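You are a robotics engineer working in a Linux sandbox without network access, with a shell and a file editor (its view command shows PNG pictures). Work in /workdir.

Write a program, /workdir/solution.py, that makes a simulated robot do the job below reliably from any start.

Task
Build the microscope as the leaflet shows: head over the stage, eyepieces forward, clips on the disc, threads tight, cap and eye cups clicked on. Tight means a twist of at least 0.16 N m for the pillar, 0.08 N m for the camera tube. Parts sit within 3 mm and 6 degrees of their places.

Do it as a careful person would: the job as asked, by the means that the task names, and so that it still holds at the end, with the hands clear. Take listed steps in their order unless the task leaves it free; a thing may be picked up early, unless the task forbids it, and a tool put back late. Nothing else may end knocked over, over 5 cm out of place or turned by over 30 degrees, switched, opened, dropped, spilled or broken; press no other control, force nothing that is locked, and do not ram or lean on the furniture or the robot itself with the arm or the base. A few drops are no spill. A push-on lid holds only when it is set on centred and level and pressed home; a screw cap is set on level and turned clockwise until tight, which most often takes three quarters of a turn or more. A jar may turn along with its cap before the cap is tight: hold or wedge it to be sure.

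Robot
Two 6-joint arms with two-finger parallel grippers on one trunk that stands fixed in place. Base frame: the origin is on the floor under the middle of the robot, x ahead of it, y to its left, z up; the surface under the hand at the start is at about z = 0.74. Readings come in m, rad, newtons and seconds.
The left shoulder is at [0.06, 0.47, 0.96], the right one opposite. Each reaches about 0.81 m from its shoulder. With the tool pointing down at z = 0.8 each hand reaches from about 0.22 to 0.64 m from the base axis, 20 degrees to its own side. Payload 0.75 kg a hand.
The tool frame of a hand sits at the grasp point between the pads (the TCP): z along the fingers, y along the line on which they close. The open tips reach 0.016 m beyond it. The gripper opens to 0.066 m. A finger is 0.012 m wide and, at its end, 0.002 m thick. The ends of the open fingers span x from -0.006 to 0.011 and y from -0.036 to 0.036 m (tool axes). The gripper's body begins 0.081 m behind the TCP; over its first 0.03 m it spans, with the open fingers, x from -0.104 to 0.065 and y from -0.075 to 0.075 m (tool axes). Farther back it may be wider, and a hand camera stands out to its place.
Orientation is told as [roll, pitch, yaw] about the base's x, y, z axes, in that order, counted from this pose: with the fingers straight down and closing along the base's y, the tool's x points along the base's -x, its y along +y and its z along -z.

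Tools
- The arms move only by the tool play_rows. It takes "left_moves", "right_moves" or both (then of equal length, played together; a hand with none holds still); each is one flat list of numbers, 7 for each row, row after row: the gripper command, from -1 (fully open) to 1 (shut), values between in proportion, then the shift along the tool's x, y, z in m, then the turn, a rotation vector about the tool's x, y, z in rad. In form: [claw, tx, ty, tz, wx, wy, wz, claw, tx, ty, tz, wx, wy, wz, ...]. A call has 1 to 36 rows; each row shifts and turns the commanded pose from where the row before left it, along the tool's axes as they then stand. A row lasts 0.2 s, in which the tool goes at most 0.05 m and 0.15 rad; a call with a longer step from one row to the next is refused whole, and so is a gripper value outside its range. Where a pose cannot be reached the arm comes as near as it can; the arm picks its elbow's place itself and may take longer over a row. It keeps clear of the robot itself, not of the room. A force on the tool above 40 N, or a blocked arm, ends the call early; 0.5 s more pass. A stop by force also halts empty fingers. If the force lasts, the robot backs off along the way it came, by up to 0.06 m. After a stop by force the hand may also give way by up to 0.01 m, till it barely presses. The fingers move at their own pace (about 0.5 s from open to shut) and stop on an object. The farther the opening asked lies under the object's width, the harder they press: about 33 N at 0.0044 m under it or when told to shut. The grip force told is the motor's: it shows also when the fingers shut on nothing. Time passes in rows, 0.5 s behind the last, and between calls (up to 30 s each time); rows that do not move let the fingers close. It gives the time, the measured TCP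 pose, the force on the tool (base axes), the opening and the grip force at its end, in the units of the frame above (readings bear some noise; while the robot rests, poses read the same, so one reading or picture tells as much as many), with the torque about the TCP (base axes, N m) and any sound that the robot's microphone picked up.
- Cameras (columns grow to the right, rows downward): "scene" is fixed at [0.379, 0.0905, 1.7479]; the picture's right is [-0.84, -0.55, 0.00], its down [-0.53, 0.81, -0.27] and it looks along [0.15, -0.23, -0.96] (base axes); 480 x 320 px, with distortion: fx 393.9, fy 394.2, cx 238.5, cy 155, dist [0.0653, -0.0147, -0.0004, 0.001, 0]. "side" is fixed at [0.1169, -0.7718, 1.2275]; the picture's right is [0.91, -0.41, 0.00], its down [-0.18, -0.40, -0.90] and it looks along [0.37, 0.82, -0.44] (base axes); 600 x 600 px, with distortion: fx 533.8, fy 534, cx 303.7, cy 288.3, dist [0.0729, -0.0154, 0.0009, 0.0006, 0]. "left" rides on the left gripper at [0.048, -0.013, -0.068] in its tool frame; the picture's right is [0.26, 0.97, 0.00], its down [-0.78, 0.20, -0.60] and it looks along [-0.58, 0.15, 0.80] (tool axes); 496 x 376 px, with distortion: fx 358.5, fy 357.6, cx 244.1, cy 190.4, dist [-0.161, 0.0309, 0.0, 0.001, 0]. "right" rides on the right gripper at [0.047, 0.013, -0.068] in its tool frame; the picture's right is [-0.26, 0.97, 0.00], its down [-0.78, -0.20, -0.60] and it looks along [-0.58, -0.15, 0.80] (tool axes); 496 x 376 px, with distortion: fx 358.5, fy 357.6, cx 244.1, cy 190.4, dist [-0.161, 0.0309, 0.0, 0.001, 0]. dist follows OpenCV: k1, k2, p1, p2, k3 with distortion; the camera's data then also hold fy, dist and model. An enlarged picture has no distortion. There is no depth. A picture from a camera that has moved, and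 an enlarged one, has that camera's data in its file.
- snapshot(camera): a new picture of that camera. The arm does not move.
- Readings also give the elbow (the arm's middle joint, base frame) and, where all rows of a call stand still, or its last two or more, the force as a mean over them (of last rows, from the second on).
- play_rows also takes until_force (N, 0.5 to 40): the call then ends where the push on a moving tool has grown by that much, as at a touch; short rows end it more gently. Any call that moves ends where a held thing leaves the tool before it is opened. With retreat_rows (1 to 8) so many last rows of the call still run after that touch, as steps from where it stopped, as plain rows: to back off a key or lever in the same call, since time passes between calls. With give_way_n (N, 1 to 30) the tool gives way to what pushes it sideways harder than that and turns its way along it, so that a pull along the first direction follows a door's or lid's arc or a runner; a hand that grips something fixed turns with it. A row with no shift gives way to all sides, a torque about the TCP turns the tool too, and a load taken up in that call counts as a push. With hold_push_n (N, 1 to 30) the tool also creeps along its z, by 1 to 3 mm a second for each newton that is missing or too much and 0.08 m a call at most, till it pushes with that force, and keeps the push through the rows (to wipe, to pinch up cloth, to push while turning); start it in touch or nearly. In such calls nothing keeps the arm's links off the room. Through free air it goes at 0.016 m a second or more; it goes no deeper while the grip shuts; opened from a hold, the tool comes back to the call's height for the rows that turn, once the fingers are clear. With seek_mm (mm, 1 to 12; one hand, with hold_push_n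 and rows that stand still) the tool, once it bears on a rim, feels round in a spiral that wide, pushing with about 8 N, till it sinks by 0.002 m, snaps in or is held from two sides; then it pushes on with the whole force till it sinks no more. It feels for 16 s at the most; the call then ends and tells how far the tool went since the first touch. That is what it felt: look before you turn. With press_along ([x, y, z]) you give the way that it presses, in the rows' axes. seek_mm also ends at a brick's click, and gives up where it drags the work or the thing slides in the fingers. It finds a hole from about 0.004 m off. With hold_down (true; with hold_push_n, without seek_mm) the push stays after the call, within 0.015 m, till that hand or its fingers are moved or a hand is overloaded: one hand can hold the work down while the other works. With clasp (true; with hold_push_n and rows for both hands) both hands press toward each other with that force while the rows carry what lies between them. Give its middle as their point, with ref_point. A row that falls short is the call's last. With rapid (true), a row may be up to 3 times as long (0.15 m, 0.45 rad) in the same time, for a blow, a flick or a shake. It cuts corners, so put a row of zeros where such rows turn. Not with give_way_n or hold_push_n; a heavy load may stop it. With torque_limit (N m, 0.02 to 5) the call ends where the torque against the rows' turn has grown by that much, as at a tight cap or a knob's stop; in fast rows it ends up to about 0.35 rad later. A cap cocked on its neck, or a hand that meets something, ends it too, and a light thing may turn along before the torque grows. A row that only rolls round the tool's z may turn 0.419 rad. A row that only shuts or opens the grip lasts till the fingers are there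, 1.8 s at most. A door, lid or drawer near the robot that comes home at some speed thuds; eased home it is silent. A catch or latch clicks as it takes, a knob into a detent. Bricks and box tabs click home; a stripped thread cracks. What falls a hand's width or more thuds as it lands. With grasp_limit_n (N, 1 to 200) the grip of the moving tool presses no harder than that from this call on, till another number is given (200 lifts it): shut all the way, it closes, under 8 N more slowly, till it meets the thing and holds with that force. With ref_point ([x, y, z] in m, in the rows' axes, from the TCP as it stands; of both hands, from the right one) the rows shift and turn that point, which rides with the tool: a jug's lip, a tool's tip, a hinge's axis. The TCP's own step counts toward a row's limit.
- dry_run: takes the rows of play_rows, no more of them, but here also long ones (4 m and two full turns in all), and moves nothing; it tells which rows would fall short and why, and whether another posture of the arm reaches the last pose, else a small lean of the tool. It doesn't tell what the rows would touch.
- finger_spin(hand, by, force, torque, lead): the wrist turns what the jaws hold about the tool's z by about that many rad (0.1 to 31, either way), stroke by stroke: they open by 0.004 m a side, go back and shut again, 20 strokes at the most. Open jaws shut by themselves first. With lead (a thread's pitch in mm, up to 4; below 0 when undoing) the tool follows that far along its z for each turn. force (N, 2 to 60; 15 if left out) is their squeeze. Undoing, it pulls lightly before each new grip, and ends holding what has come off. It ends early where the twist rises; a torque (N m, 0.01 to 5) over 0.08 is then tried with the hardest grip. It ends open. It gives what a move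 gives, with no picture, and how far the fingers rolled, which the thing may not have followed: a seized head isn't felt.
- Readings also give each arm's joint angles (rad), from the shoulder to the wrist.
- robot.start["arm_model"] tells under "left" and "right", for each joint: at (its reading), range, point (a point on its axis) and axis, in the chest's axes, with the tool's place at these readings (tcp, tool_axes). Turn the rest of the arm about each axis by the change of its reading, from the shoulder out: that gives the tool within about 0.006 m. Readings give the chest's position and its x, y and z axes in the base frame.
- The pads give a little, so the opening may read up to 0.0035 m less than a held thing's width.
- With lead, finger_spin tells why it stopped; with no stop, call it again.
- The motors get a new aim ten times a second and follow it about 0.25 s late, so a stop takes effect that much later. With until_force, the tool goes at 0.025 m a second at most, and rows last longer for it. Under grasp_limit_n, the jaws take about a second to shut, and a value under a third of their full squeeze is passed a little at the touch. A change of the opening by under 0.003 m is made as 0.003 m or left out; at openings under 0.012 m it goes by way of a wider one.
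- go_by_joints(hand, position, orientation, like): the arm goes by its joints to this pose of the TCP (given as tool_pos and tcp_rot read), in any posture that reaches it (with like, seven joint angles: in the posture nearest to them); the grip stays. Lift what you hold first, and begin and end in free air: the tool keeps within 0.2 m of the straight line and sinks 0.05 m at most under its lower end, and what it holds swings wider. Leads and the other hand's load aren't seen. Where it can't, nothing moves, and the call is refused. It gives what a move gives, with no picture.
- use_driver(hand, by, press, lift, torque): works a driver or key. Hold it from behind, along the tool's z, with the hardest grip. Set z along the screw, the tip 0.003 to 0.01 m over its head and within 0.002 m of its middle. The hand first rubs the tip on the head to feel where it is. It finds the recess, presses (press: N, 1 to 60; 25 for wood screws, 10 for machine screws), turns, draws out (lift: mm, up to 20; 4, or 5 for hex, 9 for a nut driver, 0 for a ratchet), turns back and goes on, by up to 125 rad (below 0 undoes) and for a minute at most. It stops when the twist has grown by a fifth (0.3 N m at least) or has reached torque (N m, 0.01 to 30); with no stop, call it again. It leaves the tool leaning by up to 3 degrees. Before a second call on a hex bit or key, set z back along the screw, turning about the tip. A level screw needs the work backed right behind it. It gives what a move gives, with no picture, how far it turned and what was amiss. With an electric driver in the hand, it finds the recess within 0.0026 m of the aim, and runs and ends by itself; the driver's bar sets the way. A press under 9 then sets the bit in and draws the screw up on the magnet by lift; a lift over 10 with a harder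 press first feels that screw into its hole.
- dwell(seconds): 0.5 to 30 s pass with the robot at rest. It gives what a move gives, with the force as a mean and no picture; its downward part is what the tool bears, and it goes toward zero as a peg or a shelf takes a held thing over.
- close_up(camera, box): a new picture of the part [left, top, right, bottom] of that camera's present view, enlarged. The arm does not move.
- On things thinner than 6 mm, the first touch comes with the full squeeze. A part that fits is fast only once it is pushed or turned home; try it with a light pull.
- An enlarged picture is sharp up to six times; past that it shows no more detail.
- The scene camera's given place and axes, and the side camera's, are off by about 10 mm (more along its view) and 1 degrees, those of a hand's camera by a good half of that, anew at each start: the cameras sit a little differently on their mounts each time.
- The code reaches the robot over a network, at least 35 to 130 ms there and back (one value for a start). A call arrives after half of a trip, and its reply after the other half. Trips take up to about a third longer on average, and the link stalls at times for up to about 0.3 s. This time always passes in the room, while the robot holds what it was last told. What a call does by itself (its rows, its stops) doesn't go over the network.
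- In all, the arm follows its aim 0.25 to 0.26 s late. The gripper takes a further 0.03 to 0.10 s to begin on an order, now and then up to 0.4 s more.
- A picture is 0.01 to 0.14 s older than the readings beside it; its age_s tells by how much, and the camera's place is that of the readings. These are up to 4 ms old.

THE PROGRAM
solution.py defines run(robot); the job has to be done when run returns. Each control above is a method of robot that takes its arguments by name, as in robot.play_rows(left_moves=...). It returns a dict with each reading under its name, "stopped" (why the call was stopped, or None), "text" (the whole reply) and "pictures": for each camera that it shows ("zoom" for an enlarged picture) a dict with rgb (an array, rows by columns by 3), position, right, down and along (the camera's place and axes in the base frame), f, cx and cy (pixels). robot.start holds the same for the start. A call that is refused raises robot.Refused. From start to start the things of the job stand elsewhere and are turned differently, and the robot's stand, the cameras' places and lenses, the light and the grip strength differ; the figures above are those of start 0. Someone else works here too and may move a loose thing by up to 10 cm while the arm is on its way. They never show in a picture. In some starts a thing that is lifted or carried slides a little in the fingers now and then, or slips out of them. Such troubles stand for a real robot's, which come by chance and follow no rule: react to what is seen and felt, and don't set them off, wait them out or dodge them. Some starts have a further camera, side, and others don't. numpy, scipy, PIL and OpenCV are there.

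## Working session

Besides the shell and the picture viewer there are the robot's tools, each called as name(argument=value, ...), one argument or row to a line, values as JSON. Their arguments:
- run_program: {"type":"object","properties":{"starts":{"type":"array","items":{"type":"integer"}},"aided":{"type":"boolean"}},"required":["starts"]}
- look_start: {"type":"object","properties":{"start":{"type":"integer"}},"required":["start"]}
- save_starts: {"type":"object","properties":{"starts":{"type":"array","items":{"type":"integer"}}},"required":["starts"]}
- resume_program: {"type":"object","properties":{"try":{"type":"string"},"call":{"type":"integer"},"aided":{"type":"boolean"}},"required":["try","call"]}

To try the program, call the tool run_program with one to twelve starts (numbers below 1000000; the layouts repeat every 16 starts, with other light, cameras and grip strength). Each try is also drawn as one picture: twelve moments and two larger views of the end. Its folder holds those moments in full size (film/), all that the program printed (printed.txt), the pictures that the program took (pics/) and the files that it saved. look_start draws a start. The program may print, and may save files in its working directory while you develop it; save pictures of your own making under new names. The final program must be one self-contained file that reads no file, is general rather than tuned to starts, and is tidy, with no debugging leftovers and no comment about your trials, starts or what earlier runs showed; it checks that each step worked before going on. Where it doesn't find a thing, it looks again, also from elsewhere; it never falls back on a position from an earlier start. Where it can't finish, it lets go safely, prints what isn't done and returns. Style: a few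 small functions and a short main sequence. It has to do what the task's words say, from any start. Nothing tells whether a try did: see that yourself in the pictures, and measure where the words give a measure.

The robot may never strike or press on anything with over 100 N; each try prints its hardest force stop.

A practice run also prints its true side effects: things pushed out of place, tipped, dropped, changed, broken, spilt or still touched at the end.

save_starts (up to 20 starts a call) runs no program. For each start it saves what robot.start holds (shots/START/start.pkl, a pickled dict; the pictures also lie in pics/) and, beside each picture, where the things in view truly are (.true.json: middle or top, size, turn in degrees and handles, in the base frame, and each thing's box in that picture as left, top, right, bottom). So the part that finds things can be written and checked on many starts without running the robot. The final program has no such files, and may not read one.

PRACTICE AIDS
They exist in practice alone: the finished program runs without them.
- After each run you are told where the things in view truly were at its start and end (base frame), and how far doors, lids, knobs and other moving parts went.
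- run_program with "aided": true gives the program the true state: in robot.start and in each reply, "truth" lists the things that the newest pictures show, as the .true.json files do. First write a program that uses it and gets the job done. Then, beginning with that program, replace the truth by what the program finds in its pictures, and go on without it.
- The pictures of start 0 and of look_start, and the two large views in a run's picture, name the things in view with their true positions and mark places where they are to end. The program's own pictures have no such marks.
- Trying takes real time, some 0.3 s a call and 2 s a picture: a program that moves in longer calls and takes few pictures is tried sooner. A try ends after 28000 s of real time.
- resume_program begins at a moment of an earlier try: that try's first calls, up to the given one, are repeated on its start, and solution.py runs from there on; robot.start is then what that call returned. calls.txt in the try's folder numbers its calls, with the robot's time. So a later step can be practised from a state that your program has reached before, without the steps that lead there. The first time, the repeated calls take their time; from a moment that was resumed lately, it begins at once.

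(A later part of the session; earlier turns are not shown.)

```bash
cd /workdir; ls; wc -l src/*.py; ls -la --time-style=full-iso runs/049_*/log.txt
```

```text
__pycache__
dev
pics
runs
shots
solution.py
src
start0
t1.py
  102 src/a_kin.py
  126 src/b_shapes.py
  154 src/c_vision.py
  240 src/d_arm.py
  178 src/e_room.py
   74 src/f_calib.py
   24 src/g_survey.py
  285 src/h_handle.py
  240 src/i_build.py
   63 src/j_main.py
 1486 total
-rw-r--r-- 1 agent agent 11296 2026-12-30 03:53:00.974355208 +0000 runs/049_start16/log.txt
-rw-r--r-- 1 agent agent 10688 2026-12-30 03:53:21.037136658 +0000 runs/049_start17/log.txt
-rw-r--r-- 1 agent agent 17316 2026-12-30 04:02:07.444721838 +0000 runs/049_start18/log.txt
-rw-r--r-- 1 agent agent 30828 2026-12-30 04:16:11.949554020 +0000 runs/049_start19/log.txt
-rw-r--r-- 1 agent agent 23150 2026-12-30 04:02:39.228723178 +0000 runs/049_start20/log.txt
-rw-r--r-- 1 agent agent 49256 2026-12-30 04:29:55.840792208 +0000 runs/049_start21/log.txt
-rw-r--r-- 1 agent agent 26101 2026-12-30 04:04:45.760728515 +0000 runs/049_start22/log.txt
-rw-r--r-- 1 agent agent  7467 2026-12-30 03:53:37.140700314 +0000 runs/049_start23/log.txt
-rw-r--r-- 1 agent agent 11000 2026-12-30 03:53:01.380698806 +0000 runs/049_start24/log.txt
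-rw-r--r-- 1 agent agent  7427 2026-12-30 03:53:51.740700930 +0000 runs/049_start25/log.txt
-rw-r--r-- 1 agent agent  9211 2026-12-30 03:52:49.764698316 +0000 runs/049_start26/log.txt
-rw-r--r-- 1 agent agent  6994 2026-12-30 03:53:43.020700562 +0000 runs/049_start31/log.txt
```

```bash
cd /workdir; cat src/a_kin.py src/b_shapes.py src/c_vision.py
```

```text
"""Builds the microscope: finds the parts, calibrates both arms on the base, then fits part after part by sight and feel."""
import copy
import itertools
from functools import cached_property

import cv2
import numpy as np
from scipy.optimize import least_squares
from scipy.spatial import cKDTree
from scipy.spatial.transform import Rotation

# ---------------------------------------------------------------- poses and arm geometry

UP = np.array([0.0, 0.0, 1.0])
DOWN_AXES = np.diag([-1.0, 1.0, -1.0])
UPPER, FORE, HAND, KINK = 0.30594, 0.3, 0.1998, 0.1965
LOW = np.array([-3.0, -1.55, 0.12, -3.0, 0.12, -3.0])
HIGH = np.array([3.0, 1.38, 2.85, 3.0, 2.15, 3.0])


def frame(p=(0, 0, 0), R=np.eye(3)):
    T = np.eye(4)
    T[:3, :3], T[:3, 3] = R, p
    return T


def rot(v):
    return cv2.Rodrigues(np.array(v, float))[0]


def turn_of(R):
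    return Rotation.from_matrix(R).as_rotvec()


def inv(T):
    return frame(-T[:3, :3].T @ T[:3, 3], T[:3, :3].T)


def put(points, T):
    return points @ T[:3, :3].T + T[:3, 3]


def twist(A, B):
    """The shift and turn from pose A to pose B in the axes that both are given in."""
    return np.r_[B[:3, 3] - A[:3, 3], turn_of(B[:3, :3] @ A[:3, :3].T)]


def moved(T, d):
    return T @ frame(d[:3], rot(d[3:]))


def shifted(T, d):
    return frame(d) @ T


def yawed(p, yaw=0.0):
    return frame(p, rot([0, 0, yaw]))


def tool(p, heading, tilt, roll=0.0):
    """A tool pose with the fingers tilted from straight down toward the heading."""
    return frame(p, rot([0, 0, heading]) @ rot([0, -tilt, 0]) @ DOWN_AXES @ rot([0, 0, roll]))


def forward(shoulder, q):
    """Tool pose, joint axes and joint places for heading, lift, elbow and the three wrist angles."""
    R, p, axes, places = np.eye(3), shoulder, [], []
    for k, length, a in zip((2, 1, 1, 2, 1, 2), (0, UPPER, FORE, 0, 0, HAND), q):
        axes.append(R[:, k])
        places.append(p)
        R = R @ rot(np.eye(3)[k] * a)
        p = p + R[:, 2] * length
    return frame(p, R), np.array(axes), np.array(places)


def jacobian(shoulder, q):
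    T, axes, places = forward(shoulder, q)
    return np.vstack([np.cross(axes, T[:3, 3] - places).T, axes.T])


def weight(shoulder, q):
    """The moment of the arm's own weight about each joint."""
    T, axes, at = forward(shoulder, q)
    links = [(1, 0.8, at[1] + at[2]), (3, 0.8, at[2] + at[4]), (5, 1.0, at[4] + T[:3, 3])]
    return sum((np.cross(mid / 2 - at, -9.8 * mass * UP) * axes).sum(1) * (np.arange(6) <= last)
               for last, mass, mid in links)


def inverse(shoulder, T, near=None):
    """Joint angles for a tool pose, with the wrist bent one way and wound as in the given posture; None out of reach."""
    w = T[:3, 3] - HAND * T[:3, 2] - shoulder
    c = (w @ w - UPPER ** 2 - FORE ** 2) / (2 * UPPER * FORE)
    if abs(c) >= 1:
        return None
    bend = np.arccos(c)
    heading = np.arctan2(w[1], w[0])
    lift = np.arctan2(np.hypot(w[0], w[1]), w[2]) - np.arctan2(FORE * np.sin(bend), UPPER + FORE * c)
    R = (rot([0, 0, heading]) @ rot([0, lift + bend, 0])).T @ T[:3, :3]
    wrist = np.array([np.arctan2(R[1, 2], R[0, 2]), np.arccos(np.clip(R[2, 2], -1, 1)), np.arctan2(R[2, 1], -R[2, 0])])
    if near is not None:
        wrist = near[3:] + (wrist - near[3:] + np.pi) % (2 * np.pi) - np.pi
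    return np.r_[heading, lift, bend, wrist]


# ---------------------------------------------------------------- shapes (sizes in mm)

BLACK, GREY, RED, STEEL, WHITE = 0.05, 0.15, 0.35, 0.6, 0.9


class Mesh:
    """Quads and their edges, joined from solids that are given as stacks of rings."""

    def __init__(self, *solids):
        v, f, e, side, tone = [], [], [], [], []
        for rings, shade in solids:
            K, N, _ = rings.shape
            k, n = np.meshgrid(np.arange(K), np.arange(N), indexing="ij")
            first = sum(map(len, v))
            ids = lambda *steps: first + np.stack([(k + a) % K * N + (n + b) % N for a, b in steps], -1).reshape(K * N, -1)
            v.append(rings.reshape(-1, 3) / 1000)
            f.append(ids((0, 0), (0, 1), (1, 1), (1, 0)))
            e += [ids((0, 0), (0, 1)), ids((0, 0), (1, 0))]
            side += [ids((0, 0), (-1, 0)), ids((0, 0), (0, -1))]
            tone.append(np.repeat(np.broadcast_to(shade, K), N))
        self.v, self.f, e, side, self.tone = map(np.concatenate, (v, f, e, side, tone))
        quad = self.v[self.f]
        n = np.cross(quad[:, 2] - quad[:, 0], quad[:, 3] - quad[:, 1])
        self.n = n / (np.linalg.norm(n, axis=1, keepdims=True) + 1e-18)
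        real = np.linalg.norm(self.v[e[:, 0]] - self.v[e[:, 1]], axis=1) > 1e-5
        self.e, self.side = e[real], side[real]
        a, b = self.side.T
        self.crease = ((self.n[a] * self.n[b]).sum(1) < 0.85) | (self.tone[a] != self.tone[b])
        self.middle = (self.v.min(0) + self.v.max(0)) / 2

    def cloud(self, spacing):
        """Points spread over the surface."""
        points = []
        for a, b, c, d in self.v[self.f]:
            u, w = (np.linspace(0, 1, 2 + int(np.linalg.norm(side, axis=1).max() / spacing))
                    for side in ([b - a, c - d], [d - a, c - b]))
            near, far = a + np.outer(u, b - a), d + np.outer(u, c - d)
            points.append((near + w[:, None, None] * (far - near)).reshape(-1, 3))
        points = np.concatenate(points)
        return points[np.unique(np.rint(points / spacing), axis=0, return_index=True)[1]]

    @cached_property
    def tree(self):
        return cKDTree(self.cloud(0.003))

    @cached_property
    def coarse(self):
        return self.cloud(0.012)


def at(x=0, y=0, z=0, turn=(0, 0, 0)):
    return frame((x, y, z), rot(np.radians(turn)))


def lathe(profile, tone, place=np.eye(4), n=48):
    r, z = np.array(profile, float).T
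    a = np.arange(n) * 2 * np.pi / n
    return put(np.stack([np.outer(r, np.cos(a)), np.outer(r, np.sin(a)), np.outer(z, np.ones(n))], -1), place), tone


def rod(r, z0, z1, bevel=0):
    return [(0, z0), (r, z0), *([(r, z1 - bevel)] if bevel else []), (r - bevel, z1), (0, z1)]


def ring(bore, r, z0, z1, funnel=0, bevel=0):
    return [(bore, z0), *rod(r, z0, z1, bevel)[1:-1], (bore + funnel, z1), *([(bore, z1 - funnel)] if funnel else [])]


def loft(sections, tone, place=np.eye(4)):
    ends = [[np.mean(s, 0)] * len(s) for s in (sections[0], sections[-1])]
    return put(np.array([ends[0], *sections, ends[1]], float), place), tone


def plate(x0, x1, y, z, corner):
    a = np.radians(np.arange(4)[:, None] * 90 + np.linspace(0, 90, 6)).ravel()
    hubs = [[x1 - corner, y - corner], [x0 + corner, y - corner], [x0 + corner, corner - y], [x1 - corner, corner - y]]
    return np.c_[np.repeat(hubs, 6, 0) + corner * np.c_[np.cos(a), np.sin(a)], np.full(24, z)]


def slab(x0, x1, y, z0, z1, corner, tone, below=0, above=0):
    """A box with round corners, and with its lower and upper edges rounded by these radii."""
    arc = lambda r: [(r - r * np.cos(a), r - r * np.sin(a)) for a in np.radians([0, 30, 60, 90])[:4 if r else 1]]
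    levels = [(d, z0 + h) for d, h in arc(below)[::-1]] + [(d, z1 - h) for d, h in arc(above)]
    return loft([plate(x0 + d, x1 - d, y - d, z, corner - d) for d, z in levels], tone)


def fingers(gap):
    """Both fingers in the tool frame, for an opening in m."""
    g = gap * 500
    section = lambda x0, x1, i, o0, o1, z, s: [(x1, s * (g + i), z), (x1, s * (g + o1), z), (x0, s * (g + o0), z), (x0, s * (g + i), z)][::s]
    return Mesh(*[loft([section(-23, 15, 5.3, 18.5, 23.5, -34, s), section(-5, 5, 0, 1.6, 1.6, 16, s)], BLACK) for s in (1, -1)])


def ocular(side):
    """The mouth of one of the head's two slanted tubes."""
    return at(-43.2, 30 * side, 111.6, (0, -30, 0))


SHAPES = {
    "base": Mesh(slab(-105, 105, 75, 0, 22, 16, WHITE, 2.5, 2.5), lathe(ring(28.6, 32.4, 22, 23.8), BLACK, at(-28)),
                 *[lathe(ring(3.5, 7.8, 22, 30.2, 1.5, 0.8), STEEL, at(-28, y), 24) for y in (54, -54)],
                 lathe(rod(18.4, 22, 24.8), WHITE, at(71.8), 32), lathe(rod(4.8, 24.8, 39, 1), STEEL, at(71.8), 24)),
    "disc": Mesh(lathe(rod(28, 0.5, 8.3), WHITE)),
    "clip": Mesh(lathe(rod(2.5, 0, 8), STEEL, n=16), lathe(rod(6.5, 9, 21.7, 1), STEEL, n=24), slab(-4, 38, 4.5, 8, 9, 0.2, STEEL)),
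    "pillar": Mesh(lathe([(0, 0), (14, 0), (14, 84.7), (11, 84.7), (11, 168), (9.1, 171), (5.8, 171), (5.8, 177.3), (5.2, 178), (0, 178)], STEEL)),
    "collar": Mesh(lathe(ring(11.5, 19, 0, 14, 1.2), BLACK)),
    "arm": Mesh(slab(-20.1, 20.1, 20.1, 0, 52, 5.5, WHITE), lathe(rod(12.1, 52, 52.1), GREY, n=32),
                slab(-54, -20, 17.1, 0, 46, 2.7, WHITE, 0, 2.5), slab(-71, -53, 14, 0, 17.5, 1, WHITE),
                lathe(ring(25.5, 32, 0, 17.8, 2), WHITE, at(-100.2)),
                *[lathe(rod(15.7, 22, 36, 1.5), BLACK, at(-36.1, 0, 26, (90 * s, 0, 0)), 24) for s in (1, -1)]),
    "cap": Mesh(lathe(rod(13, 0, 16, 3), BLACK)),
    "head": Mesh(lathe([(0, 0), (23.3, 0), (24.8, 1.5), (24.8, 45.7), (0, 45.7)], BLACK), slab(-32, 33.4, 28.6, 45.7, 87.7, 11, WHITE, 2.7, 2.7),
                 lathe(rod(15, 87.7, 90.5), BLACK, at(15.8), 32), lathe(rod(10.5, 90.5, 98.6, 1), STEEL, at(15.8), 32),
                 *[lathe(ring(11.9, 15, -22, 0, 1.2, 0.5), BLACK, ocular(s), 32) for s in (1, -1)],
                 *[lathe([(0, -54), (17.7, -54), (18, -27), (15, -22), (0, -22)], [WHITE] * 3 + [GREY] * 2, ocular(s), 32) for s in (1, -1)]),
    "tube": Mesh(lathe([(0, 0), (15.1, 0), (15.1, 43.5), (14.6, 45), (13.2, 45), (12, 43.7), (12, 22), (0, 22)], STEEL)),
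    "camera": Mesh(lathe([(0, 0), (11.5, 0), (11.5, 18), (20, 18), (20, 48), (18, 50), (9, 50), (0, 50)], [BLACK] * 2 + [RED] * 4 + [BLACK] * 2)),
    "eyepiece": Mesh(lathe([(0, 0), (11.5, 0), (11.5, 19), (14.9, 19), (14.9, 35), (12, 35), (12, 42), (11, 43), (9, 43), (0, 43)],
                           [STEEL] * 2 + [BLACK] * 6 + [GREY] * 2)),
    "cup": Mesh(lathe([(12.4, 0), (15.8, 0), (15.8, 7.5), (18, 9.3), (18, 16.9), (15.9, 16.9), (13.5, 14.6), (13.5, 9.1), (12.4, 9.1)], BLACK)),
    "rest": Mesh(slab(-24, 24, 104, 0, 16, 3.5, GREY)),
    "cradle": Mesh(lathe(ring(12, 24, 0, 19.5), GREY)),
    "foot": Mesh(lathe(rod(34, 0, 7.5), GREY)),
}


# ---------------------------------------------------------------- fitting shapes to pictures

class View:
    """An undistorted picture and the pose of its camera."""

    def __init__(self, picture):
        axes = np.array([picture["right"], picture["down"], picture["along"]]).T
        self.T = frame(picture["position"], Rotation.from_matrix(axes).as_matrix())
        self.f, self.centre, self.rgb = picture["f"], np.array([picture["cx"], picture["cy"]]), picture["rgb"]
        self.size = np.array(self.rgb.shape[1::-1])

    @cached_property
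    def image(self):
        return cv2.GaussianBlur(np.sqrt(self.rgb.astype(np.float32) + 6) * 16, (0, 0), 0.7)

    @cached_property
    def slopes(self):
        grey = cv2.GaussianBlur(self.image, (0, 0), 1.0).mean(2)
        g = np.stack([cv2.Sobel(grey, -1, 1, 0), cv2.Sobel(grey, -1, 0, 1)], -1) / 8
        return g / (np.linalg.norm(g, axis=2, keepdims=True) + 2)

    def pixels(self, X):
        return self.centre + self.f * X[..., :2] / np.maximum(X[..., 2:], 1e-4)


def first_hit(X, scene):
    """Depth and tone of the nearest face on the rays through the camera-frame points X."""
    u = X[:, :2] / X[:, 2:]
    depth, tone = np.full(len(X), 9.0), np.full(len(X), -1.0)
    for mesh, T in scene:
        V, n = put(mesh.v, T), mesh.n @ T[:3, :3].T
        d = (n * V[mesh.f[:, 0]]).sum(1)
        facing = (d < 0) & (V[mesh.f, 2].min(1) > 0.004)
        if not facing.any():
            continue
        quad = (V[:, :2] / np.maximum(V[:, 2:], 1e-4))[mesh.f[facing]]
        low, high = quad.min(1), quad.max(1)
        near = np.flatnonzero(((u >= low.min(0)) & (u <= high.max(0))).all(1))
        x, y = u[near, :1], u[near, 1:]
        i, j = np.nonzero((x >= low[:, 0]) & (x <= high[:, 0]) & (y >= low[:, 1]) & (y <= high[:, 1]))
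        a = quad[j] - u[near[i], None]
        b = np.roll(a, -1, 1)
        inside = (a[..., 0] * b[..., 1] - a[..., 1] * b[..., 0] <= 1e-14).all(1)
        i, j = near[i[inside]], np.flatnonzero(facing)[j[inside]]
        z = d[j] / ((n[j, :2] * u[i]).sum(1) + n[j, 2])
        np.minimum.at(depth, i, z)
        tone[i[z <= depth[i]]] = mesh.tone[j[z <= depth[i]]]
    return depth, tone


def normals(view, P, D, T):
    uv = view.pixels(put(P, T))
    d = view.pixels(put(P + 1e-4 * D, T)) - uv
    return uv, d[:, ::-1] * [-1, 1] / (np.linalg.norm(d, axis=1, keepdims=True) + 1e-12)


def outline(view, mesh, T, others, count=400):
    """Visible edge points of a mesh: their places and directions in it, and the sign of the step in brightness."""
    V = put(mesh.v, T)
    a, b = (((mesh.n @ T[:3, :3].T) * V[mesh.f[:, 0]]).sum(1) < 0)[mesh.side].T
    uv = view.pixels(V[mesh.e])
    k = np.flatnonzero(((a != b) | (a & b & mesh.crease)) & (V[mesh.e, 2].min(1) > 0.01)
                       & ((uv.max(1) > 0) & (uv.min(1) < view.size)).all(1))
    if not len(k):
        return np.zeros((0, 3)), np.zeros((0, 3)), np.zeros(0)
    run = np.cumsum(np.linalg.norm(uv[k, 1] - uv[k, 0], axis=1))
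    s = np.arange(0.5, run[-1], np.clip(run[-1] / count / 2, 2.5, 8))
    i = np.searchsorted(run, s)
    start, end = mesh.v[mesh.e[k[i]]].transpose(1, 0, 2)
    P = end + (start - end) * ((run[i] - s) / np.diff(np.r_[0, run])[i])[:, None]
    D = (end - start) / np.linalg.norm(end - start, axis=1, keepdims=True)
    uv, n = normals(view, P, D, T)
    seen = ((uv > 3) & (uv < view.size - 4)).all(1)
    P, D, n, crease = P[seen], D[seen], n[seen], mesh.crease[k[i]][seen]
    X = put(P, T)
    step = 0.6 * np.c_[n, np.zeros(len(n))] * X[:, 2:] / view.f
    z, tone = (a.reshape(2, -1) for a in first_hit(np.r_[X - step, X + step], [(mesh, T), *others]))
    z = z - X[:, 2]
    keep = (z.max(0) > -0.0006) & (z.min(0) > -0.004) & (
        (tone[0] != tone[1]) | (abs(z[0] - z[1]) > 0.002) | crease & (abs(z).max(0) < 0.002))
    tone = np.where(tone < 0, 0.5, tone)
    sign = np.sign(tone[1] - tone[0]) * (abs(tone[1] - tone[0]) > 0.3) * (tone.min(0) < 0.2)
    return P[keep], D[keep], sign[keep]


def nearest_edges(view, uv, n, sign, reach):
    """The offset along each normal to the best picture edge nearby, and that edge's weight."""
    s = np.arange(-np.ceil(reach) - 1, np.ceil(reach) + 1.01, 0.5)
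    lines = [uv[:, None] + s[:, None] * n[:, None] + side * n[:, None, ::-1] * [-1, 1] for side in (-1.5, 0, 1.5)]
    values = sum(cv2.remap(view.image, m.astype(np.float32), None, cv2.INTER_LINEAR, borderMode=cv2.BORDER_REPLICATE) for m in lines) / 3
    s, g = s[1:-1], values[:, 2:] - values[:, :-2]
    e = np.linalg.norm(g, axis=2) / 1.73 * (g.sum(2) * sign[:, None] >= 0)
    mid = e[:, 1:-1]
    score = ((mid >= e[:, :-2]) & (mid > e[:, 2:])) * np.sqrt(mid) * np.exp(-0.5 * (s[1:-1] / (0.6 * reach)) ** 2)
    i, j = np.arange(len(e)), score.argmax(1) + 1
    a, b, c = e[i, j - 1], e[i, j], e[i, j + 1]
    offset = np.clip(s[j] + 0.25 * (a - c) / np.minimum(a - 2 * b + c, -1e-6), -reach - 1, reach + 1)
    return offset, (score.max(1) > 0) * b * b / (b * b + 16)


def fit(view, mesh, T, prior, spread, others=(), reaches=(8, 6, 4, 3, 2, 2, 1.5, 1.5)):
    """Refines a camera-frame pose on the picture's edges; also gives the share of the outline that is found."""
    stiffness = 1 / np.array(spread) ** 2
    for count, reach in enumerate(reaches):
        if count % 2 == 0:
            P, D, sign = outline(view, mesh, T, others)
        if len(P) < 12:
            return T, 0.0
        uv, n = normals(view, P, D, T)
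        offset, strength = nearest_edges(view, uv, n, sign, reach)
        X = put(P, T)
        g = (np.c_[n, -(n * X[:, :2]).sum(1) / X[:, 2]] * view.f / X[:, 2:]) @ T[:3, :3]
        A, d = np.c_[g, np.cross(P, g)], np.zeros(6)
        pull = stiffness * twist(np.eye(4), inv(T) @ prior)
        for _ in range(5):
            w = 0.3 * strength / (1 + ((offset - A @ d) / (0.3 * reach)) ** 2) ** 2
            d = np.linalg.solve(A.T @ (A * w[:, None]) + np.diag(stiffness), A.T @ (w * offset) + pull)
        T = moved(T, d)
    return T, float(np.mean(strength * np.exp(-(offset - A @ d) ** 2 / 2)))


def slide(view, mesh, T, span, others=(), give=None):
    """Slides the outline over the picture by up to span pixels; gives the best overlay's pose and score.

    The camera is taken to have turned; with give, the thing to have shifted, by so much more easily along each of its axes."""
    P, D, sign = outline(view, mesh, T, others, 150)
    if len(P) < 12:
        return T, 0.0
    uv, n = normals(view, P, D, T)
    slopes, total = np.pad(view.slopes, ((span, span), (span, span), (0, 0))), 0
    for (u, v), normal, s in zip(np.rint(uv).astype(int), n.astype(np.float32), sign):
        c = slopes[v:v + 2 * span + 1, u:u + 2 * span + 1] @ normal
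        c = np.maximum(c * float(s), 0) * 1.26 if s else abs(c)
        total = total + c * c * c
    step = np.array(np.unravel_index(total.argmax(), total.shape))[::-1] - span
    a = put(P, T).mean(0)
    b = np.r_[a[:2] / a[2] + step / view.f, 1]
    if give is None:
        return frame(R=rot(np.cross(a, b) / np.linalg.norm(a) / np.linalg.norm(b))) @ T, total.max() / len(uv)
    across = np.c_[np.eye(2), -b[:2]]
    return T @ frame(np.linalg.pinv(across @ (T[:3, :3] * give)) @ across @ -a * give), total.max() / len(uv)


def search(view, mesh, starts, spread, others, span):
    """The best of the fits that begin at these poses or up to span (m) beside them; the first pose is the likeliest."""
    found, give = [], np.array(spread[:3]) + 0.15 * max(spread[:3])
    for start in starts:
        pixels = int(np.clip(view.f * span / np.linalg.norm(put(mesh.middle, start)), 4, 60))
        for T in (start, slide(view, mesh, start, pixels, others, give)[0]):
            T, quality = fit(view, mesh, T, start, spread, others, (6, 5, 4, 3, 2, 2, 1.5, 1.5))
            found.append((quality - 0.04 * (start is not starts[0]) - 2 * np.linalg.norm((T - start)[:3, 3]), T, quality))
    return max(found, key=lambda option: option[0])[1:]
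```

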